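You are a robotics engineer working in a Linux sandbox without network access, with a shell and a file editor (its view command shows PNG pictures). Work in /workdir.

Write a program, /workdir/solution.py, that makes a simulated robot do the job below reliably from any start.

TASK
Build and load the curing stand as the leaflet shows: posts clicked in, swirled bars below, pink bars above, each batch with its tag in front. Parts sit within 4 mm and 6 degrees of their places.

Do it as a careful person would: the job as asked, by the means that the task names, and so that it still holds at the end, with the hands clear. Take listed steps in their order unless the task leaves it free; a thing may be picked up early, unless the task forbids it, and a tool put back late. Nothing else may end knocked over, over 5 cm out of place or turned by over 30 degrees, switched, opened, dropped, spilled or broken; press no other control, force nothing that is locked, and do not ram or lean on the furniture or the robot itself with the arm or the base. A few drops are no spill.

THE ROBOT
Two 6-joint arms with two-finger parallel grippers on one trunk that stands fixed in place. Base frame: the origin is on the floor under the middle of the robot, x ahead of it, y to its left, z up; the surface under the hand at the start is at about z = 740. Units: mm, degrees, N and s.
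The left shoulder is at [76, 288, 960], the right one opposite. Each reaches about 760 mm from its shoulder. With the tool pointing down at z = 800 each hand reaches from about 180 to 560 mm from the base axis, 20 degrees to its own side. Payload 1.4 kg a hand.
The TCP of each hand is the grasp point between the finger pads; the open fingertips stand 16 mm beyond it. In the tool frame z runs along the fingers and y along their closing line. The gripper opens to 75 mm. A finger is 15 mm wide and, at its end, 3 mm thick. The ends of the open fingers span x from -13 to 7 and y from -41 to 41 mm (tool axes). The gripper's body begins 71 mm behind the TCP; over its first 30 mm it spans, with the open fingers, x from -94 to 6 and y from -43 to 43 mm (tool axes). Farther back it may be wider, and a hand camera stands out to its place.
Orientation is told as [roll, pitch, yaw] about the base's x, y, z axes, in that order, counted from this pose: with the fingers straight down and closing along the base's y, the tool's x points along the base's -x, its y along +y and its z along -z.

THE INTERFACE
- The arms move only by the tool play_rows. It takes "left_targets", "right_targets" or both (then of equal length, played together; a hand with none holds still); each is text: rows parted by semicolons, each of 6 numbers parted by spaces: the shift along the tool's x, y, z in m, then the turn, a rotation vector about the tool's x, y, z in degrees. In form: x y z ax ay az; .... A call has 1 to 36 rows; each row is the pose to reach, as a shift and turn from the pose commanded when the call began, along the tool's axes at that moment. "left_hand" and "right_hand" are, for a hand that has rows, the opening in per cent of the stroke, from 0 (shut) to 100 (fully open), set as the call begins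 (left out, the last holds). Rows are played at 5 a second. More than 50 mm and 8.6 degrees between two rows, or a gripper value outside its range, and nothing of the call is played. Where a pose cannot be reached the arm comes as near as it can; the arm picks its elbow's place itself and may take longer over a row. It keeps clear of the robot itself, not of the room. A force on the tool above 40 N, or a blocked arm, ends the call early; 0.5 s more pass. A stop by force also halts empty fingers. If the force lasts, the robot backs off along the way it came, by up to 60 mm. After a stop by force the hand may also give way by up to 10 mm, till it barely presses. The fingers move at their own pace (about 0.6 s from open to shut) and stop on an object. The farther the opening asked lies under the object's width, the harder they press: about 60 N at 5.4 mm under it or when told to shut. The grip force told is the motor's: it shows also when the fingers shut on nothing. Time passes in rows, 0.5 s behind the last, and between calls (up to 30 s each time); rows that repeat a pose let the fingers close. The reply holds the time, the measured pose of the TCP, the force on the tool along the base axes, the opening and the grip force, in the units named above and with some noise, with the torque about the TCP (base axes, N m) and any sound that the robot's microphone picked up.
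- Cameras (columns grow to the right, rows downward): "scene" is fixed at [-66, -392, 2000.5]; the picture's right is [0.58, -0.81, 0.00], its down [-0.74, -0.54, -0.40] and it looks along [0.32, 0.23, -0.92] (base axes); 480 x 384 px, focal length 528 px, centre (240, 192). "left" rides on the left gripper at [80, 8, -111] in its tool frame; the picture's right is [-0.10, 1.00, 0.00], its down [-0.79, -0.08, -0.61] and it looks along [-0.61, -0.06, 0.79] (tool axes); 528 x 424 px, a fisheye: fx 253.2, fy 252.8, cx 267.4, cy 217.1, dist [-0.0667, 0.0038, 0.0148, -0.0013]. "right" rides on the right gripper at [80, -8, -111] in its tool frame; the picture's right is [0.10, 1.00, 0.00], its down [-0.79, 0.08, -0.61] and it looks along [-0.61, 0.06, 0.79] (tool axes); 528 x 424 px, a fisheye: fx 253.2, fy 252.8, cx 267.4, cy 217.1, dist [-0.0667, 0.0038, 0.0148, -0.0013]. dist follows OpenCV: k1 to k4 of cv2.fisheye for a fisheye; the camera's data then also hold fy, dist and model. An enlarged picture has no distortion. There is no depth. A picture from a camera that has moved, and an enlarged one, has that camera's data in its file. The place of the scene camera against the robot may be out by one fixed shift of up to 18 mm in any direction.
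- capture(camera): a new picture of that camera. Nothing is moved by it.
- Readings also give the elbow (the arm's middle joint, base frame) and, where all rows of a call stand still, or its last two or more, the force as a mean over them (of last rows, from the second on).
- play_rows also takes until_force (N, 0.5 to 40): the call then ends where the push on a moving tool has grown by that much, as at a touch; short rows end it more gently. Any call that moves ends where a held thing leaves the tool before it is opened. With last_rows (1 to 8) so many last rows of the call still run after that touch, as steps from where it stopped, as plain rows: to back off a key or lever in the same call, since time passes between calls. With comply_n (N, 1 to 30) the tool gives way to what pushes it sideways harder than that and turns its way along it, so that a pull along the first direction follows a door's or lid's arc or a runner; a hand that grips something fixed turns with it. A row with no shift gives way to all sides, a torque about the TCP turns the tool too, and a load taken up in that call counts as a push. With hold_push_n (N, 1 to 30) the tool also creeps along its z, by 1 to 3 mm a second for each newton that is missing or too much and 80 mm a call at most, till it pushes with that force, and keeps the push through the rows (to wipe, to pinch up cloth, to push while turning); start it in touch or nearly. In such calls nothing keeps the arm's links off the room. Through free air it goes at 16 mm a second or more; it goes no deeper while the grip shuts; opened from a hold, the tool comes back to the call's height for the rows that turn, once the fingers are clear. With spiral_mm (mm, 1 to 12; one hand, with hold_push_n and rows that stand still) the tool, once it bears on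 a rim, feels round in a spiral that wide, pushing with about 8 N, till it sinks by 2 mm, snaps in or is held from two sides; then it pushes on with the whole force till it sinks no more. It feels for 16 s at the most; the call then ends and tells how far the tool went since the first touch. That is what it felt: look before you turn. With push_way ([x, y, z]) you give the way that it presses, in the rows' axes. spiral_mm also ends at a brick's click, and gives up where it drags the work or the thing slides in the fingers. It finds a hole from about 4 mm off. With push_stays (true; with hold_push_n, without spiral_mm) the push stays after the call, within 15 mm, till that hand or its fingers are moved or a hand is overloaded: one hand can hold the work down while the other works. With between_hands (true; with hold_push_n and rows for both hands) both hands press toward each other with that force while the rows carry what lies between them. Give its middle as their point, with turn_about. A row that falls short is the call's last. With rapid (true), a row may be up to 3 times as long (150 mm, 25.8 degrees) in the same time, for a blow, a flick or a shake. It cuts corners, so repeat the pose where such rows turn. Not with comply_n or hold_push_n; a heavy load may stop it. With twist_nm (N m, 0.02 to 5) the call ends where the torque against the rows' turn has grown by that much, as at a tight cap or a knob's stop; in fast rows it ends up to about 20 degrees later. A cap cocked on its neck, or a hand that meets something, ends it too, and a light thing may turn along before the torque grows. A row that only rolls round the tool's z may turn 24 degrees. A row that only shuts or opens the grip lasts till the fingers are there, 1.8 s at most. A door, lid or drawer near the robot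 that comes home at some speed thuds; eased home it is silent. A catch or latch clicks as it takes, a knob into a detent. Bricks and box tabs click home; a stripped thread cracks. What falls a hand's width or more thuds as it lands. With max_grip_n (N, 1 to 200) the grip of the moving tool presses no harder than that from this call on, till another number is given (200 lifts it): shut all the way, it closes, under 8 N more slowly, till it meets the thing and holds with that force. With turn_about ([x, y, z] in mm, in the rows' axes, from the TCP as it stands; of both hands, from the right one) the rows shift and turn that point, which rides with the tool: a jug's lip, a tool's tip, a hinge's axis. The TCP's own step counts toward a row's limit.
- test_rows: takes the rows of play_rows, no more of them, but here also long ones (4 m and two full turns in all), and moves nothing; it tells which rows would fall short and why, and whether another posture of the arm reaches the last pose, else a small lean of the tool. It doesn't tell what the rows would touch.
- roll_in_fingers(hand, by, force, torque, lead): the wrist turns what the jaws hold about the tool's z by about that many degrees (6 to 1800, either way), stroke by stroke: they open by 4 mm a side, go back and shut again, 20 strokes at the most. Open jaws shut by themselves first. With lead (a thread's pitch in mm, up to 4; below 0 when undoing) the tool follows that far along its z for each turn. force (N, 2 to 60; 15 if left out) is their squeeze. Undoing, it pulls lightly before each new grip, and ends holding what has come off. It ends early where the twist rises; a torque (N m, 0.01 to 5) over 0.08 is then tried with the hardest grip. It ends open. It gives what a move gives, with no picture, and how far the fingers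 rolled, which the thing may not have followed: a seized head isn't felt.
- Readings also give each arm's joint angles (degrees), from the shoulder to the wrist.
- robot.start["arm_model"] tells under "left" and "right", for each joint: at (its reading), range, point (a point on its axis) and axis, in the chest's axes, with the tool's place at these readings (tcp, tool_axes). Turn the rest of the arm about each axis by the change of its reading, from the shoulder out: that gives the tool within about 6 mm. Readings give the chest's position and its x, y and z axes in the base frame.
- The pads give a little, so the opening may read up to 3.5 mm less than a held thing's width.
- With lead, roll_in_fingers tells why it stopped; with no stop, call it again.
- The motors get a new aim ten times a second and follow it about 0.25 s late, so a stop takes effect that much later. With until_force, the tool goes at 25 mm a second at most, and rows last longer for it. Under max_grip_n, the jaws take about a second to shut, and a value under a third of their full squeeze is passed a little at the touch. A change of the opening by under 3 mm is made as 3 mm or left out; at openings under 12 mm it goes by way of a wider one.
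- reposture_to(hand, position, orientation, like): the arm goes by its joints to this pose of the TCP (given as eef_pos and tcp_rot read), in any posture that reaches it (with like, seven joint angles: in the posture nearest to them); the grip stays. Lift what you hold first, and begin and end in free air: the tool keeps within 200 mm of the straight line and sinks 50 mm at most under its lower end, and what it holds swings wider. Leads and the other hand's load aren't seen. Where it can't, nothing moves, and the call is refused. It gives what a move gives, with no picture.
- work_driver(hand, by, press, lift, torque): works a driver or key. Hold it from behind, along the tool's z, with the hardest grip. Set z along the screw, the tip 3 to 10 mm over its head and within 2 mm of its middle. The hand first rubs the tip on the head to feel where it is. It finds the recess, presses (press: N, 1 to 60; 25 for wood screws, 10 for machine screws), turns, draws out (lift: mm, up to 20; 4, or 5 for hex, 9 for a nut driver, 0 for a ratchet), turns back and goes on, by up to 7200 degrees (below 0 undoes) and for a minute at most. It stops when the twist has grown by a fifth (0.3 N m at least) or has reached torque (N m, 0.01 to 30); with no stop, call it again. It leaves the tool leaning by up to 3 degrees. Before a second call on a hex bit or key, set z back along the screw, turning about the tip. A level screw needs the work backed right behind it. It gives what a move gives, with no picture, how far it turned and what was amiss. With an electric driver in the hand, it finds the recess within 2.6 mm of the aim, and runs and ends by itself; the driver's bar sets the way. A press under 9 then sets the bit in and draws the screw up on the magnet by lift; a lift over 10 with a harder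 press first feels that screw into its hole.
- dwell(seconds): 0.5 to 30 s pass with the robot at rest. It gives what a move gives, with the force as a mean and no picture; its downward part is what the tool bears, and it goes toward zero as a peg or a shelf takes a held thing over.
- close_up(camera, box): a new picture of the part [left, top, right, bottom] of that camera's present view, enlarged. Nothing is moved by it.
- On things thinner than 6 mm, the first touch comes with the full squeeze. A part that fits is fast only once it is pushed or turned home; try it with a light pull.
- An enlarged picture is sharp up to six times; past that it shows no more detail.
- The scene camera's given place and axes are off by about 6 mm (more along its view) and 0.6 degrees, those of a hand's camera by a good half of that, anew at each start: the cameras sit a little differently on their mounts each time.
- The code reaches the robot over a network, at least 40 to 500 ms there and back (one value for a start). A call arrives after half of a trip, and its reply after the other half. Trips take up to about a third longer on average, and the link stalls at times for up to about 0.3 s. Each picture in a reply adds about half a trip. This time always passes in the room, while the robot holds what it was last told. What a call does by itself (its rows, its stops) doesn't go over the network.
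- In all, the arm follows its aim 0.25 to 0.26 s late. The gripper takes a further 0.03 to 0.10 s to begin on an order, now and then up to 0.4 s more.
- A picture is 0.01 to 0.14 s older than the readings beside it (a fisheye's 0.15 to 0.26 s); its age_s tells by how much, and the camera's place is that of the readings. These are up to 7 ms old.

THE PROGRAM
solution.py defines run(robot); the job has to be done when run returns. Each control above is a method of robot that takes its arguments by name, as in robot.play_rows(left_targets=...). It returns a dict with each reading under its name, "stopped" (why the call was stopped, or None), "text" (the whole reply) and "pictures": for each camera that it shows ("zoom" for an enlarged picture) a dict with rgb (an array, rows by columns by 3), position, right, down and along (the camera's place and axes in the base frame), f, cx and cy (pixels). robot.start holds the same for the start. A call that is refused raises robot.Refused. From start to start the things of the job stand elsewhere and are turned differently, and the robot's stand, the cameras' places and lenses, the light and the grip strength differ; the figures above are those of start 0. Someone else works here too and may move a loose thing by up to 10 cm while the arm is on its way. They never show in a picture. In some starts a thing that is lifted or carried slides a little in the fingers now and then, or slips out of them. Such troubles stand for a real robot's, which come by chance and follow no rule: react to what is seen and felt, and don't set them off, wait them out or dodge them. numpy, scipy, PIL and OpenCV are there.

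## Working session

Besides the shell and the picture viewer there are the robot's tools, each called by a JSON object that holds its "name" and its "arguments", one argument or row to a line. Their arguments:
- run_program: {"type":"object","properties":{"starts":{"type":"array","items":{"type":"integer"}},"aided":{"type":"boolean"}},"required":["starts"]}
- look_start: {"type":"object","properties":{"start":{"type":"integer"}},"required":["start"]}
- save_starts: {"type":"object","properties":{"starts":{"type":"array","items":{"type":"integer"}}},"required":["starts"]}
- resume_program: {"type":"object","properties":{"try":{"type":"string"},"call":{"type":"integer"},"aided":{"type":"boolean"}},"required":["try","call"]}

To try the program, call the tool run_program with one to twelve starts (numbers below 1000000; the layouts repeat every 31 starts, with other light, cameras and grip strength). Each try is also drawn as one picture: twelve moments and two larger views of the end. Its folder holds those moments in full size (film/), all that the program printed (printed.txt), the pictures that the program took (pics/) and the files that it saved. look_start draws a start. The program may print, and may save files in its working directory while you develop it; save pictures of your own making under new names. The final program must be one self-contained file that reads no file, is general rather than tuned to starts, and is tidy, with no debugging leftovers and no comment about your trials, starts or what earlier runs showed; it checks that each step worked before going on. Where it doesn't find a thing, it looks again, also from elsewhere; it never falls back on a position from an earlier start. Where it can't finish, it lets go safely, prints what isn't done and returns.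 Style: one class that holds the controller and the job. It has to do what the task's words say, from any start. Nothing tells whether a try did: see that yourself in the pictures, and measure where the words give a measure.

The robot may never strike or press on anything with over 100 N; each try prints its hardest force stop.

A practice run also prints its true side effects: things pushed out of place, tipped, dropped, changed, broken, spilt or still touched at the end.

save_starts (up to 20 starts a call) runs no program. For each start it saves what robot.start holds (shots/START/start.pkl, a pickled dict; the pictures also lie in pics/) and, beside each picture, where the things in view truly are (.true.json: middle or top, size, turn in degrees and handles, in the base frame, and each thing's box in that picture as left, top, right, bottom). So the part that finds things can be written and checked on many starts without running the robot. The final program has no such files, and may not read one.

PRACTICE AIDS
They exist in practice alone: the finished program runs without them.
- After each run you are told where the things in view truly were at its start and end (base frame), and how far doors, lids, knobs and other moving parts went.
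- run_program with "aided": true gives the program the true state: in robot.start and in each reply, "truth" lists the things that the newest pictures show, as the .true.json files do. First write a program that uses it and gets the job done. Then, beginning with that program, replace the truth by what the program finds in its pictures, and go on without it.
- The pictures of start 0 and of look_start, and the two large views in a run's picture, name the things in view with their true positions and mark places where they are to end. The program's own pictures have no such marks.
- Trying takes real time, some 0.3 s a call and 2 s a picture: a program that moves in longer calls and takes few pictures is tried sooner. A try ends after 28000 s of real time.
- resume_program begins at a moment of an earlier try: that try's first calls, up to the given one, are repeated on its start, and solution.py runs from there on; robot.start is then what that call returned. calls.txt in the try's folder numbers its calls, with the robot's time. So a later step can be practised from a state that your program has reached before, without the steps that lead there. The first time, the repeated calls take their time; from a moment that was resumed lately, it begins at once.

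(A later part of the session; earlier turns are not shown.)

```bash
cd /workdir && ls && wc -l parts/* && cmp solution.py final_065.py && echo same
```

```text
__pycache__
an1.py
an2.py
an3.py
arr.py
build.sh
calls.py
chk.py
core.py
core_run031.py
core_run033.py
core_run039.py
core_run042.py
crop.py
ctl0.py
desc.py
dev.py
dry.py
dry.sh
dry2.py
dry3.py
dry4.py
dry5.py
dry6.py
dryck.py
ds.py
e14.py
e15.py
e16.py
e17.py
e18.py
e19.py
e20.py
e21.py
e22.py
e23.py
e24.py
e25.py
e26.py
e27.py
e28.py
e29.py
e30.py
e31.py
e32.py
e33.py
e34.py
e35.py
e36.py
e37.py
e37b.py
e38.py
e39.py
e40.py
e41.py
ed.py
exp1.py
exp2.py
exp3.py
exp4.py
fb.py
final.py
final_057.py
final_065.py
fo.py
fo2.py
front.py
ft.py
gc.py
gs.py
kin.py
ld.py
leans.py
lg.sh
lib0.py
ln.py
log.txt
log6.pkl
mkfinal.py
mkres.sh
mkx.py
mont.py
off.py
parts
parts_bak1
parts_bak10
parts_bak11
parts_bak12
parts_bak13
parts_bak14
parts_bak15
parts_bak2
parts_bak3
parts_bak4
parts_bak5
parts_bak6
parts_bak7
parts_bak8
parts_bak9
pics
pk.py
posts_only.py
probe.py
pulses.pkl
rows.py
runs
seen.py
shots
sl.py
sm.sh
solution.py
st.py
start0
stress.py
sups.py
sv.pkl
t1.py
t10.py
t11.py
t12.py
t13.py
t136.py
t139.py
t14.py
t2.py
t20.py
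t201.py
t201b.py
t201c.py
t201d.py
t21.py
t22.py
t23.py
t25.py
t3.py
t4.py
t48.py
t48b.py
t5.py
t6.py
t7.py
t79.py
t79b.py
t8.py
t9.py
tas.py
tc2.py
tc3.py
tc4.py
tcal.py
tflat.py
tfol.py
tfoot.py
tfree.py
tfz.py
tg.py
tg2.py
tg3.py
tgrip.py
thold.py
tj3.py
tj4.py
tj5.py
tosc.py
tp2.py
tp3.py
tpost.py
tsight.py
tsp.py
tsp2.py
tsp3.py
tsup.py
tsv.py
tsv2.py
ttag.py
ttr.py
tturn.py
tturn2.py
tturn3.py
tyaw.py
v
v1.py
v10.py
v11.py
v2.py
v3.py
v4.py
v5.py
v6.py
v7.py
v8.py
v9.py
vis0.py
w1.py
w2.py
w3.py
whole.py
z1.py
zc.py
   133 parts/a_geometry.py
   360 parts/b_models.py
   478 parts/c_seeing.py
   256 parts/d_moving.py
   177 parts/e_job.py
   621 parts/f_job.py
  2025 total
same
```

```bash
cd /workdir && cat parts/f_job.py | head -420
```

```text
    # ------------------------------------------------------------ planning a transfer

    def grasps(self, part, goal, awkward):
        """Ways to hold a part, the likeliest first; awkward ones (1 or 2) are off its middle, by the fingertips or steep.

        Each gives the hand, the part's turn at the pick and at the goal (it looks the same either way),
        the tool's pose in the part's frame, and how far the tool leans sideways at the pick."""
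        def grasp(tilt, shift=(0, 0, 0), yaw=0):
            R = tool_turn(yaw, tilt)
            return pose(np.array([0, 0, part.style.height]) + shift - R @ PAD, R)

        def bearing(hand, T):
            return np.degrees(np.arctan2(*(T[:3, 3] - shoulder(hand))[1::-1])) - heading(T)

        hands = sorted(SIDE, key=lambda hand: -SIDE[hand] * (part.T[1, 3] + goal[1, 3]))
        if part.kind == 'post':
            swings = (0, 25, -25, 50, -50)
            return [(hand, bearing(hand, part.T) + a, bearing(hand, goal) + b, grasp(tilt), 0)
                    for tilt, hand, b, a in product((43, 50) if awkward else (15, 22, 29, 36), hands, swings, swings)]
        if part.style is SHELF_STYLE:
            way = np.sign(part.T[0, 0])
            return [(hand, 0, 0, grasp(tilt, (0, 48 * way * SIDE[hand] if awkward else 0, 0), 90 - 90 * way), 0)
                    for tilt, hand in product((10, 5, 15, 0, 20, -5, -12, -20), hands)]
        if part.style is FACE_STYLE:
            end, tilts = np.sign(part.seat[1, 3]), (40, 45, 10, 0) if awkward == 2 else (25, 20, 30, 35)
            return [(hand, 0, 0, grasp(tilt, (0, 15 * end, 0), -90 * end), lean * end)
                    for lean, tilt, hand in product((15, 18) if awkward else (0, 3, 6, 9, 12), tilts, hands)]
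        if 'tag' in part.kind:
            return [(hand, 0, 0, grasp(tilt), lean) for lean, tilt, hand in
                    product((3, -3, 9, -9) if awkward else (0, 6, -6), (20, 25, 15, 30, 32.5, 35, 40), hands)]
        if awkward == 2 and part.base is not self.table:
            return []
        if awkward < 2 and abs(goal[2, 0]) > 0.5:       # a fallen bar is held near the end that is to come up
            end = goal[2, 0] * (BOXES[part.kind][0, 1, 0] - 20)
            return [(hand, flip, 0, grasp(tilt, (end, 0, 0)), lean) for lean, tilt, hand, flip in
                    product((7, -7, 12, -12) if awkward else (0,), (45, 50, 40) if end < 0 else (-30, -35, -25), hands, (0, 180))]
        higher = 9 if awkward and part.style is not FLAT_STYLE else 0
        shifts, tilts = [(x, 0, higher) for x in (0, -20, 20, -31, 31)[:1 + 2 * awkward]], (10, 20, 0, 28, -10, 35)
        if awkward == 2:
            hands.sort(key=lambda hand: -SIDE[hand] * part.T[1, 3])
            return [(hand, flip, 0, grasp(tilt, shift), lean) for hand, lean, shift, tilt, flip in
                    product(hands, (17, -17, 21, -21), shifts, tilts, (0, 180))]
        return [(hand, flip, 0, grasp(tilt, shift), lean) for lean, shift, tilt, hand, flip in
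                product((0, 7, -7, 14, -14), shifts, tilts, hands, (0, 180))]

    def in_reach(self, plan, spare):
        """Whether the arm reaches both ends of a plan with that much to spare."""
        pick, place, entry = self.ends(plan)
        return all(self.reaches(plan.hand, tool, margin + spare) for tool, margin in (
            (pick, 2), (place, 4), (entry, 3), (raised(pick, plan.part.style.clear), -1), (raised(entry, 15), 1)))

    def ends(self, plan):
        """The tool's poses at the pick, at the seat and at the seat's mouth; a brushing grasp only draws its bar out."""
        if plan.brushing:
            return (plan.part.T @ plan.taking,) * 3
        return (plan.part.T @ plan.taking, plan.base.T @ plan.seat @ plan.grasp,
                plan.base.T @ self.mouth(plan.part.kind, plan.seat) @ plan.grasp)

    @staticmethod
    def leeway(plan, opening):
        """How far fingers so wide open stay from the part as they pass it, and from its neighbours."""
        points, itself = hand_points(opening), solids([(plan.part.T, BOXES[plan.part.kind])])
        tools = [raised(plan.part.T @ plan.taking, z) for z in (0, 10, 20)]
        return (min(gap(apply(T, points[points[:, 2] > 12] if plan.brushing else points), itself) for T in tools),
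                gap(apply(tools[0], points[points[:, 2] > -55]), plan.others))

    def fits(self, plan, spare):
        """Whether the hand has room at both ends of a plan, with that much to spare."""
        style = plan.part.style
        openings, berth = (plan.opening, style.width + 8, style.width), max(spare - style.room, 0)
        rooms = (self.clearance(plan.hand, raised(T, z), hand_points(opening), plan.others, berth)
                 for T, opening in zip(self.ends(plan), openings) for z in (0, 15, 30))
        return (self.leeway(plan, plan.opening)[0] >= min(2.2 + spare / 3, 3.8, style.room)
                and all(room >= min(spare, style.room) for room in rooms))

    def in_sight(self, plan):
        """Whether the camera will see a tag that it has to stand up."""
        eye, T = (self.ends(plan)[1] @ self.mount[plan.hand])[:3, 3], plan.base.T @ plan.seat
        return all(gap(np.linspace(apply(T, (0, y, -10)), eye, 30), plan.others) > plan.spare + 2 for y in (-20, 20))

    def feasible(self, plan):
        """Whether a plan can be carried out; it is given the opening that leaves the fingers most leeway."""
        part, ends = plan.part, self.ends(plan)[:2]
        if (any(joint_margin(joints(plan.hand, T)) < -12 for T in ends)
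                or any(np.allclose(plan.taking, T) for T in part.failed) or not self.in_reach(plan, plan.reach)
                or part.style is FACE_STYLE and not self.in_sight(plan)):
            return False
        for plan.opening in sorted(np.minimum(part.style.width + OPENINGS, 75), key=lambda wide: -min(self.leeway(plan, wide))):
            if self.fits(plan, plan.spare):
                start, goal = (raised(T, part.style.depth + 10) for T in ends)
                carried = self.loaded_hand(part, inv(plan.grasp))
                return plan.brushing or self.route(plan.hand, start, goal, carried, plan.others) is not None
        return False

    def plan(self, parts, base, *seats, demands=DEMANDS):
        """A way to bring one of the parts to one of the seats on the base, with room to spare if there is any; else None."""
        for (reach, spare, awkward), part, seat in product(demands, parts, seats):
            others, brushing = self.obstacles(part), awkward == 2 and 'bar' in part.kind
            for hand, turn, end_turn, grasp, lean in self.grasps(part, base.T @ seat, awkward):
                pivot = apply(grasp, PAD) - (0, 0, 14 * brushing)
                leaning = nudged(pose(pivot), np.r_[0, 0, 0, lean * np.cross(grasp[:3, 1], [0, 0, 1])]) @ pose(-pivot)
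                plan = Bag(hand=hand, part=part, base=base, seat=seat @ pose(R=rz(end_turn)), turn=pose(R=rz(turn)), grasp=grasp,
                           taking=pose(R=rz(turn)) @ leaning @ grasp, reach=reach, spare=spare, others=others, brushing=brushing)
                if self.feasible(plan):
                    self.note('plan', part.kind, part.number, hand, 'turn', turn, end_turn, 'tilt', np.degrees(np.arcsin(grasp[:3, 2] @ np.cross(grasp[:3, 1], [0, 0, 1]))), 'lean', lean, 'at', pivot, 'open', plan.opening, 'spare', spare, self.leeway(plan, plan.opening), 'J3', self.posture(hand, raised(self.ends(plan)[0], part.style.clear))[2])
                    return plan
        return None

    # ------------------------------------------------------------ taking and setting parts

    def follow(self, view, part):
        """Refits a part that stands where it was last seen; False if it is not there."""
        if part.number < len(self.marks):
            return view.support.get(part.kind, 0) > 0.7
        fits, view.tool = [], self.true_pose(view.hand)
        for wide in (1, 3):
            T, support = self.fit([view], part, part.T, part.style.spread * wide)
            self.note('follow', part.kind, part.number, offset(part.T, T), support)
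            fits.append((support - 0.02 * (wide - 1), T))
            if support > 0.8:
                break
        support, T = max(fits, key=lambda fit: fit[0])
        if support <= PROOF[plain(part.kind)]:
            return False
        if part.base is self.rack:      # its seat there is known, so the fit serves this view alone
            part.T = T
        else:
            self.set_at(part, part.base, T)
        return True

    def approach(self, plan):
        """Looks at the part from just above it; False if the plan no longer suits what is seen."""
        hand, part, style = plan.hand, plan.part, plan.part.style
        self.travel(hand, raised(part.T @ plan.taking, style.clear), plan.opening)
        view = self.look(hand)
        if not self.follow(view, part):
            part.failed.append(plan.taking)
            raise Trouble('the %s is not where it was' % part.kind, part)
        for other in self.parts:
            if (other is not part and other.T is not None and other.base is self.table
                    and np.linalg.norm(offset(other.T, part.T)[:3]) < 90):
                self.follow(view, other)
        plan.others = self.obstacles(part)
        astray = np.linalg.norm(offset(view.tool, raised(part.T @ plan.taking, style.clear))[:3])
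        return astray < 12 and self.in_reach(plan, 0.6 * min(plan.reach, 5)) and self.fits(plan, 0.6 * min(plan.spare, 5))

    def check_grip(self, view, part, hanging):
        """Refits the held part: as a rule it has hardly moved; else it has turned or, if it hangs free, slid down."""
        play, start, best = part.style.play, view.tool @ part.grip, 0.5
        wide = np.maximum(3 * play, (4, 0, 0, 0, 6, 0))
        for slide, spread, enough in ((0, play, 1), (6, play, 0.88), (12, play, 0.88), (0, wide, 0.6), (10, wide, 0.6)):
            if best < enough and (hanging or not slide):
                T, support = self.fit([view], part, raised(start, -slide), spread, apply(view.tool, PAD))
                if support > best + 0.07:
                    self.note('grip', part.kind, offset(start, T), support)
                    part.grip, best = inv(view.tool) @ T, support

    def sight(self, view, part, base, hanging=False):
        """Measures the held part and its base in one view; gives the base's pose as the tool's readings would have it."""
        view.tool = self.true_pose(part.hand)
        self.check_grip(view, part, hanging)
        under = self.fit([view], base, base.T, (1.5, 1.5, 2, 0.3, 0.3, 0.3))[0]
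        if part.style.narrow:
            close, start, pad = self.enlarged(view, self.foot(part)), view.tool @ part.grip, apply(view.tool, PAD)
            T, support = self.fit([close], part, start, part.style.fine, pad)
            for shift in part.style.mixups if support < 0.8 else ():
                loose = np.maximum(part.style.fine, (1.5, 0, 1.5, 0, 1.5, 0) if part.kind == 'post' else (0, 0, 0, 0, 3, 0))
                other, share = self.fit([close], part, start @ pose(shift), loose, pad)
                T, support = (other, share) if share > support + 0.12 else (T, support)
            under = self.fit([close], base, under, (0.3, 0.3, 0.03, 0.01, 0.01, 0.02))[0]
            self.note('close', offset(view.tool @ part.grip, T), offset(base.T, under)[:3], support)
            self.zoomed(close, part, T, base, under)
            part.grip = inv(view.tool) @ T
        return under

    def zoomed(self, *a):
        pass

    def foot(self, part):
        return apply(self.true_pose(part.hand) @ part.grip, (0, 0, -part.style.foot))

    def poise(self, plan, shift):
        """Brings the fingers over the part; where they have little leeway, a look shows whether they have come there."""
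        hand, part = plan.hand, plan.part
        for _ in range(3):
            before = self.reading(hand)
            self.trim(hand, shift @ part.T @ plan.taking, 1.5 * GRASP_SLACK)
            if min(self.leeway(plan, plan.opening)) > 7.5 or np.linalg.norm(offset(before, self.reading(hand))[:2]) < 0.5:
                return
            if not self.follow(self.look(hand), part):
                raise Trouble('the %s is not where it was' % part.kind, part)
            self.note('poise', offset(shift @ part.T @ plan.taking, self.true_pose(hand)))

    def take(self, plan):
        hand, part, style, aside = plan.hand, plan.part, plan.part.style, np.zeros(3)

        def pick(height=0.0):
            return raised(part.T @ plan.taking, height)

        for _ in range(3):
            self.poise(plan, pose(aside + (0, 0, style.clear)))
            self.glide(hand, [raised(self.true_pose(hand), pick()[2, 3] - self.true_pose(hand)[2, 3])], 15)
            miss, across = offset(pick(), self.true_pose(hand)), unit(pick()[:3, 1] * [1, 1, 0])
            if miss[2] < 9:
                break
            self.note('BLOCKED', miss)
            aside = across * np.clip((aside - 0.6 * miss[:3]) @ across, -3, 3)
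            self.glide(hand, [pose(aside) @ pick(style.clear)], 15)
        else:
            part.failed.append(plan.taking)
            raise Trouble('the fingers do not pass the %s' % part.kind, part)
        self.trim(hand, pick(), GRASP_SLACK, pulses=5)
        self.note('at grasp', offset(pick(), self.true_pose(hand)))
        step = offset(inv(plan.taking) @ plan.turn, inv(self.true_pose(hand)) @ part.T @ plan.turn) * [1, 0, 1, 0, 1, 0]
        self.set_fingers(hand, 0, style.force)
        self.note('closed', self.opening(hand), self.reply[hand + '_grip_force'])
        excess = self.opening(hand) - style.width
        if plan.brushing or not -0.5 * style.width < excess < (1 if 'bar' in part.kind else 2):
            if 'bar' in part.kind and part.base is self.table and -4 < excess < 8:
                self.draw_out(plan)
            part.failed.append(plan.taking)
            self.set_fingers(hand, plan.opening)
            self.glide(hand, [pick(style.clear)], 15)
            raise Trouble('the fingers have no good hold of the %s' % part.kind, part)
        plan.source, from_table, part.origin = pick(), part.base is self.table, (part.base, part.seat)
        part.hand, part.grip, part.base, part.done = hand, nudged(inv(plan.grasp), step), None, False
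        if part.kind == 'swirled bar':
            view = self.look(hand)
            if from_table:
                self.find_foot(view, part)
            self.learn_stripes(view, part)
        overhang = TRUNK_FRONT + 3 - min(apply(part.T, skin(*box, 100))[:, 0].min() for box in BOXES[part.kind])
        ahead, rises = (overhang + 5, (8, style.depth + 10)) if overhang > 0 else (0, (style.depth + 10,))
        self.glide(hand, [pose((ahead, 0, rise)) @ plan.source for rise in rises], 8)       # clear of the trunk's edge first

    def draw_out(self, plan):
        """Shifts a bar that leaning fingers pinch askew away from the trunk and its neighbours, to be taken squarely there."""
        hand, bar, start = plan.hand, plan.part, self.true_pose(plan.hand)
        carried, others = np.r_[self.loaded_hand(bar, inv(start) @ bar.T), hand_points(plan.opening)], self.neighbours(bar)

        def leeway(step):
            return gap(apply(pose(step + (0, 0, 8)) @ start, carried), plan.others)

        def room(step):
            place = bar.T[:3, 3] + step
            return gap(place[None], others, 120.0) + 3 * min(place[0] - TRUNK_FRONT, 90)

        steps = [rz(way) @ (far, 0, 0) for far, way in product((30, 22, 15, 10), range(0, 360, 30))]
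        least = min(4, leeway(np.zeros(3)))
        free = [s for s in steps if min(leeway(s), leeway(s / 2)) >= least and self.reaches(hand, pose(s) @ start, 1)]
        step = max(free, key=room, default=np.zeros(3))
        self.glide(hand, [pose(share * step + (0, 0, z)) @ start for share, z in ((0, 3), (1, 3), (1, 0))], 8)
        self.set_at(bar, self.table, pose(step) @ bar.T)
        self.note('drawn', step, self.opening(hand))

    def hover(self, part, mouth):
        """The tool's pose from which the shoulder alone would swing the held part down to a pose."""
        return self.swung(part.hand, mouth @ inv(part.grip), HOVER)

    @staticmethod
    def mouth(kind, seat):
        """Where a part enters its seat; a post leans, so that the hole's rim guides the edge of its peg."""
        style = STYLES[kind]
        if kind == 'post':
            return seat @ pose((-POST_SHORT, 0, 0), ry(POST_LEAN)) @ pose((0, 0, style.foot))
        return raised(seat, style.depth)

    def line_up(self, part, base, mouth, slack):
        """Steers the held part, by sight, over the mouth of its seat."""
        hand = part.hand
        for k in range(6):
            view = self.look(hand)
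            if view.support.get(base.kind, 0) < 0.5:
                raise Trouble('the %s is not where it was' % base.kind, base)
            hover = self.hover(part, self.sight(view, part, base, True) @ mouth)
            tip = apply(part.grip, (0, 0, -part.style.foot))
            miss = self.misses(hand, self.read_pose(hand, hover), tip, True)[0]
            self.note('miss', miss)
            if k and (np.abs(miss) < 1.3 * slack).all():
                return
            if np.linalg.norm(miss * [1, 1, 0.5, 2, 2, 2]) > 12:
                self.travel(hand, raised(hover, 6))
            else:
                self.trim(hand, hover, slack, tip, True)

    def miss(self, part, T):
        """How far the held part is from a pose by the readings."""
        return offset(T, self.true_pose(part.hand) @ part.grip)

    def land(self, part, base, mouth):
        """Swings the lined-up part down and says whether it has entered.

        Resting on the rim it is at a known height, which shows how far its distance from the camera was misjudged."""
        hand, before = part.hand, np.inf
        for _ in range(3):
            self.swing(hand, min(-7 - self.miss(part, base.T @ mouth)[2], -5))
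            view = self.capture(hand)
            under = self.sight(view, part, base)
            miss = self.miss(part, under @ mouth)
            flex = miss[2] - self.miss(part, base.T @ mouth)[2]
            self.note('in', self.miss(part, base.T @ mouth), 'seen', miss, self.reply[hand + '_wrist_force'])
            if miss[2] < -3:
                return np.abs(miss[3:5]).max() < 5 and np.abs(miss[:2]).max() < (3 if part.style.narrow else 6)
            if flex > (0.8 if part.style.narrow else 1.6) or before - 0.7 < miss[2] < 4:
                ray = self.foot(part) - (view.tool @ view.mount)[:3, 3]
                if part.style.narrow and miss[2] < 7:
                    part.grip = inv(view.tool) @ pose(-ray * miss[2] / ray[2]) @ view.tool @ part.grip
                break
            before = miss[2]
        return False

    def feel_in(self, post, place):
        """Lands the leaning post, slides it on till its peg catches in the hole and rights it; says whether it has sunk in."""
        hand = post.hand
        for _ in range(3):
            height = self.foot(post)[2] - place[2, 3]
            if height < 0.3:
                break
            self.swing(hand, -4 - height)
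        q, start, ahead = self.angles(hand), self.foot(post), place[:3, 0]
        way = unit(ahead @ self.misses(hand, self.reading(hand), apply(post.grip, (0, 0, -PEG_DOWN)), False)[1][:3, 3:5])
        leads = [friction(q) * np.r_[0, 1, 0, way + 1.2 * rock * way[::-1] * [1, -1], 0] for rock in (0, 1, 1, -1, -1, 0)]
        for force in (1.0, 1.5, 2.0, 2.5, 3.0):
            self.play(hand, [self.aim_for(hand, q, lead, force * ahead - [0, 0, 3]) for lead in leads])
            self.note('slid', force, apply(inv(place), start), (self.foot(post) - start) @ place[:3, :3])
            if (self.foot(post) - start) @ ahead > 2.5:
                break
        upright = pose(self.foot(post) + [0, 0, PEG_DOWN - 3], place[:3, :3])
        self.glide(hand, [upright @ inv(post.grip)], 2.5, push=0.5 * ahead - [0, 0, 5])
        miss = self.miss(post, self.sight(self.capture(hand), post, self.bottom) @ inv(self.bottom.T) @ place)
        self.note('in', self.miss(post, place), 'seen', miss, self.reply[hand + '_wrist_force'])
        return miss[2] < PEG_DOWN - 4 and np.linalg.norm(miss[:2]) < 5

    def click_home(self, post, place):
        """Presses a post that stands in its hole, ever harder, till it clicks."""
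        hand = post.hand
        self.glide(hand, [place @ inv(post.grip)], 6)
        self.note('down', self.miss(post, place), self.reply[hand + '_wrist_force'])
        q, force = self.angles(hand), 0
        for more in (10, 17, 21, 25, 29, 33):
            pressed = self.press(hand, q, np.r_[np.linspace(force, more, 4)[1:], more, more])
            force, clicked = more, 'snap' in self.reply['text']
            self.note('press', force, self.miss(post, place), self.reply[hand + '_wrist_force'], clicked)
            if clicked or not pressed:
                break
        if pressed:
            self.press(hand, self.angles(hand), np.linspace(force, 0, 6)[1:])
        return clicked

    def put(self, part, base, seat):
        """Lands the held part lightly on its seat, time and again and ever farther from the middle, until it goes in."""
        hand, style, mouth = part.hand, part.style, self.mouth(part.kind, seat)
        self.travel(hand, raised(self.hover(part, base.T @ mouth), 6))
        outward = unit((seat[:3, 3] - apply(inv(base.T), shoulder(hand)))[:2])
        for x, y, yaw in SEARCH * style.stride + np.r_[style.ahead * outward, 0]:
            self.line_up(part, base, nudged(mouth, np.array([x, y, 0, 0, 0, yaw])), style.slack)
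            if part.kind == 'post':
                if self.feel_in(part, base.T @ seat) and self.click_home(part, base.T @ seat):
                    return
            elif self.land(part, base, mouth) and self.lower(part, base, seat):
                return
            height = self.miss(part, base.T @ mouth)[2]
            if height < -4 or part.kind == 'post':
                self.glide(hand, [raised(self.true_pose(hand), HOVER + 4 - height)], 10)
            else:
                self.swing(hand, max(HOVER + 2 - height, 5))
        raise Trouble('the %s does not go in' % part.kind)

    def stand(self, tag, seat):
        """Sets a tag down between the barely open fingers, and rights it with them till it is seen to stand by itself."""
        hand = tag.hand
        self.travel(hand, raised(self.table.T @ seat, 16) @ inv(tag.grip))
        for height in (8, 1.5):
            self.look(hand)
            self.trim(hand, raised(self.table.T @ seat, height) @ inv(tag.grip), np.array([4, 4, 1.5, 0.7, 0.7, 3]), pulses=6)
        self.note('stand', self.miss(tag, self.table.T @ seat), self.reply[hand + '_wrist_force'])
        for _ in range(6):
            self.set_fingers(hand, CAGE)
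            self.play(hand, [self.aim[hand]] * 3)
            view = self.capture(hand)
            close = self.enlarged(view, self.foot(tag))
            T, support = self.fit([close], tag, view.tool @ tag.grip, (1, 1, 1.5, 0.5, 2, 0.5), self.foot(tag))
            self.note('cage', self.opening(hand), offset(view.tool @ tag.grip, T), np.degrees(T[2, 0]), support)
            if support > 0.7 and abs(T[2, 0]) < np.radians(1.3):
                return
            self.set_fingers(hand, 0)
        raise Trouble('the %s does not stand' % tag.kind)

    def set_down(self, part, seat):
        """Sets a bar or a shelf down on a level place."""
        hand = part.hand
        self.travel(hand, raised(self.table.T @ seat, 20) @ inv(part.grip))
        self.check_grip(self.look(hand), part, True)
        self.trim(hand, raised(self.table.T @ seat, 10) @ inv(part.grip), np.array([5, 5, 3, 1.5, 1.5, 3]), pulses=6)
        self.glide(hand, [raised(self.table.T @ seat, -4) @ inv(part.grip)], 6)
        self.note('set down', self.miss(part, self.table.T @ seat), self.reply[hand + '_wrist_force'])

    def lower(self, part, base, seat):
        """Lowers a part that has entered its seat and says whether it has reached the bottom."""
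        hand = part.hand
        for beyond in (2, 7):
            self.glide(hand, [raised(base.T @ seat, -beyond) @ inv(part.grip)], 6)
            self.note('down', self.miss(part, base.T @ seat), self.reply[hand + '_wrist_force'])
            if self.miss(part, base.T @ seat)[2] < 1.5:
                break
        miss = self.miss(part, self.sight(self.capture(hand), part, base) @ seat)
        self.note('seen', miss)
        return self.sits(part.kind, miss)

    @staticmethod
    def sits(kind, miss):
        """Whether a part that misses its seat by so much is down in it at every corner."""
        rise = miss[2] + np.radians(np.abs(miss[3:5])) @ BOXES[kind][:, 1, 1::-1].max(0)
        limit = 3.5 if kind == 'green shelf' else 5.5       # smaller parts sink the rest of the way by themselves
        return -limit < miss[2] and rise < limit and np.linalg.norm(miss[:2]) < 4 and np.abs(miss[3:]).max() < 5

    def let_go(self, part, base, seat):
        """Opens the fingers, draws back and sees whether the part sits in its place."""
        hand, style = part.hand, part.style
        if base is self.table:
```

```bash
cd /workdir && sed -n '420,621p' parts/f_job.py
```

```text
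        if base is self.table:
            T, across = inv(base.T) @ self.true_pose(hand) @ part.grip, 90
            if abs(seat[2, 0]) > 0.5:
                posture, across = ('tall ', 0) if style is FLAT_STYLE else ('', 90)
                self.rename(part, posture + plain(part.kind))
            seat = pose((*T[:2, 3], seat[2, 3]), rz(heading(T @ pose(R=rz(90))) - across))
        part.hand = part.stripes = None
        self.set_in(part, base, seat)
        self.set_fingers(hand, style.width + (22 if base is self.table else 9))
        if style is SHELF_STYLE:
            self.doubt(part, 5 * LYING, afresh=True)
        self.doubt(self.bottom, LYING)
        self.glide(hand, [raised(self.true_pose(hand), style.clear)], 12)
        view = self.look(hand)
        if part.kind != 'post':
            self.check_seat(view, part)
        part.done = base is not self.table

    def check_seat(self, view, part):
        """Raises Trouble unless the part is seen in its seat; another pose has to fit clearly better to be believed."""
        fits = [self.fit([view], part, part.T, spread) for spread in ((1, 1, 0.5, 0.5, 1, 1), (2, 2, 4, 4, 4, 3))]
        T, support = max(fits, key=lambda fit: fit[1] + 0.2 * self.sits(part.kind, offset(part.T, fit[0])))
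        self.note('result', part.kind, offset(part.T, T), support)
        if support < PROOF[plain(part.kind)] - 0.1:
            raise Trouble('the %s is not seen in its place' % part.kind, part)
        if not self.sits(part.kind, offset(part.T, T)):
            self.set_at(part, part.base, T)
            raise Trouble('the %s sits badly' % part.kind)

    def transfer(self, planner):
        """Carries out what the planner proposes, asking it anew where a close look shows things otherwise."""
        if not self.held(self.task.hand):
            for _ in range(5):
                plan = planner()
                if plan is None:
                    raise Trouble('no arm reaches')
                self.task = plan
                self.checkpoint(plan.part.kind.replace(' ', '_'))
                if self.approach(plan):
                    break
            self.take(plan)
        part, base, seat = self.task.part, self.task.base, self.task.seat
        if base is not self.table:
            self.put(part, base, seat)
        elif 'tag' in part.kind:
            self.stand(part, seat)
        else:
            self.set_down(part, seat)
        self.let_go(part, base, seat)

    # ------------------------------------------------------------ the leaflet's steps

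    def next_bar(self, shelf, kind):
        """Fills the pockets from the far end; a pocket beyond the first arm's reach is served by way of a nearer one.

        A fallen bar is cleared off a shelf at once; on the table it waits till there is most room."""
        seats, bars = [pose((0, y, POCKET_FLOOR + BAR[2])) for y in POCKETS], self.of_kind(kind)
        fallen = sorted(self.of_kind('tall ' + kind) + self.of_kind('flat ' + kind), key=lambda bar: bar.base is self.table)
        if fallen and fallen[0].base is not self.table:
            return self.righting(fallen[0])
        loose = sorted((bar for bar in bars if not bar.done), key=lambda bar: (bar.base is not shelf, bar.T[0, 3]))
        filled = {np.abs(POCKETS - bar.seat[1, 3]).argmin(): bar for bar in bars if bar.done}
        side = 1 if kind == BATCH['left'] else -1
        empty = sorted((k for k in range(6) if k not in filled), key=lambda k: side * k)
        passing = [bar for k, bar in filled.items() if side * k > side * empty[0]]
        plan = self.plan(passing + loose, shelf, seats[empty[0]])
        for k in empty[1:]:
            plan = plan or self.plan(loose, shelf, seats[k])
        for bar in fallen:
            plan = plan or self.righting(bar)
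        return plan

    def righting(self, bar):
        """A plan to turn a fallen bar over its end onto a free spot, or else to take it there as it lies.

        A flat bar comes to stand tall, a tall one as it should."""
        spots, others = lattice((250, -330, TABLE), (450, 330, TABLE), 50) + (0, self.bottom.T[1, 3], 0), self.neighbours(bar)
        spots = sorted(spots, key=lambda p: 0.03 * np.linalg.norm(p - bar.T[:3, 3]) - gap(p[None], others, 120.0))
        chosen = [spots[0]]
        for p in spots[:20]:
            if len(chosen) < 3 and np.linalg.norm(chosen - p, axis=1).min() > 90:
                chosen.append(p)
        back, (long, _, high) = inv(self.table.T), BOXES[bar.kind][0, 1]
        turned = [back @ pose(p + (0, 0, long), rz(yaw) @ ry(pitch))
                  for p, pitch, yaw in product(chosen, (90, -90), range(-120, 121, 30))]
        return (self.plan([bar], self.table, *turned, demands=DEMANDS[:8])
                or self.plan([bar], self.table, *(back @ pose(p + (0, 0, high)) for p in chosen)))

    def face_front(self, shelf, other):
        """Turns a shelf round whose holder is at the back; as no wrist turns that far, it is taken anew on the other shelf."""
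        home, points = inv(self.table.T) @ shelf.T @ pose((-17, 0, 0), rz(180)), skin((-74, -170, 8), (57, 170, 17), 12)

        def planner():
            places = [pose(other.T[:3, 3] + (x, 0, SHELF_TOP), rz(sign * turn))
                      for turn, x, sign in product(range(15, 36, 5), (0, 20, -20, 32, -32, 42, -42), (1, -1))]
            free = [T for T in places if gap(apply(T, points), self.obstacles(shelf)) > 6 and gap(apply(T, points), ROBOT) > 9]
            return self.plan([shelf], self.table, home) or self.plan([shelf], self.table, *(inv(self.table.T) @ T for T in free))

        self.fill(shelf.kind, planner, lambda part: part.T[0, 0] > 0 and part.T[2, 3] < TABLE + 8 and part.hand is None)

    def next_post(self):
        posts = self.of_kind('post')
        x, y = HOLES[sum(post.done for post in posts)]
        loose = sorted((post for post in posts if not post.done), key=lambda post: (post.base is self.rack, -y * post.T[1, 3]))
        return self.plan(loose, self.bottom, pose((x, y, SHELF_TOP)))

    def aside(self, tag):
        """A plan to stand a tag on the table: where the swirled bars were, or else beyond the pink ones."""
        def spots(xs, ys, yaws):
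            return [pose((x, self.bottom.T[1, 3] + y, TABLE + TAG[2]), rz(yaw)) for y, x, yaw in product(ys, xs, yaws)]

        def roominess(T):
            return gap(apply(T, lattice((-25, -35, 0), (25, 35, 30), 10)), self.obstacles(tag), 40.0)

        rows = [spots((x,), range(-380, -345, 5), (-90,)) for x in (*range(355, 500, 20), 335, 315, 295)]
        beyond = sorted((max(row, key=roominess) for row in rows), key=roominess, reverse=True)
        return self.plan([tag], self.table, *(inv(self.table.T) @ T for T in spots((345, 325), (245,), (0,)) + beyond[:7]))

    def fill(self, kind, planner, finished=lambda part: part.done):
        """Transfers parts till all of a kind are finished; after a mishap it looks and begins the transfer anew."""
        troubles = 0
        for _ in range(30):
            if all(finished(part) for part in self.parts if plain(part.kind) == kind):
                return
            try:
                self.transfer(planner)
            except Trouble as trouble:
                self.note('TROUBLE', trouble)
                self.checkpoint('trouble')
                troubles += 1
                if troubles > 8:
                    raise
                self.recover(trouble.missing)
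        raise Trouble('the work on the %ss makes no headway' % kind)

    def recover(self, missing):
        """Draws the working hand up, and looks for what has gone missing."""
        hand, tool = self.task.hand, self.true_pose(self.task.hand)
        for rise in 45, 30, 15:
            if tool[2, 3] + rise < 960 and self.reaches(hand, raised(tool, rise), 0):
                self.glide(hand, [raised(tool, rise)], 12)
                break
        if missing is None:
            self.look(hand)
        elif missing.number < len(self.marks):
            self.refind_mark(missing, hand)
        else:
            self.refind_part(missing, hand)

    def give_up(self):
        """Sets what is held down where it came from, and takes the hands away."""
        hand, part = self.task.hand, self.held(self.task.hand)
        if part:
            with suppress(Trouble):
                self.travel(hand, raised(self.task.source, part.style.depth + 10))
                self.glide(hand, [self.task.source], 8)
            part.hand = None
            self.set_fingers(hand, part.style.width + 12)
            self.glide(hand, [raised(self.true_pose(hand), part.style.clear)], 12)
        self.rest()

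    def rest(self):
        for hand in SIDE:
            self.travel(hand, REST[hand])

    def checkpoint(self, name):
        pass

    def build(self):
        bottom, green, slot = self.bottom, self.green, pose((SLOT_X, 0, SLOT_FLOOR + TAG[2]))
        swirl_tag, rose_tag = self.of_kind('swirl tag'), self.of_kind('rose tag')
        self.face_front(bottom, green)
        self.face_front(green, bottom)
        self.fill('swirled bar', lambda: self.next_bar(bottom, 'swirled bar'))
        self.fill('swirl tag', lambda: self.plan(swirl_tag, bottom, slot))
        # The built stand bars the way to the rack, so the rose tag waits on the table for its turn.
        rose_tag[0].style = FACE_STYLE
        self.fill('rose tag', lambda: self.aside(rose_tag[0]), lambda tag: tag.base is self.table)
        rose_tag[0].style = TAG_STYLE
        self.fill('post', self.next_post)
        self.fill('green shelf', lambda: self.plan([green], bottom, pose((0, 0, SHELF_TOP + POST_BODY))))
        self.fill('pink bar', lambda: self.next_bar(green, 'pink bar'))
        self.fill('rose tag', lambda: self.plan(rose_tag, green, slot))
        self.rest()

    def work(self):
        try:
            self.survey()
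            self.build()
        except (Trouble, self.robot.Refused) as trouble:
            self.note('GIVEUP', trouble)
            undone = Counter(PARTS) - Counter(part.kind for part in self.parts if part.done)
            listed = ', '.join('%s (%d)' % item for item in undone.items()) or 'nothing'
            print('Stopped because %s. Not in place: %s.' % (trouble, listed))
            with suppress(Trouble, self.robot.Refused):
                self.give_up()
        else:
            print('The stand is built and loaded.')


def run(robot):
    Job(robot).work()
```

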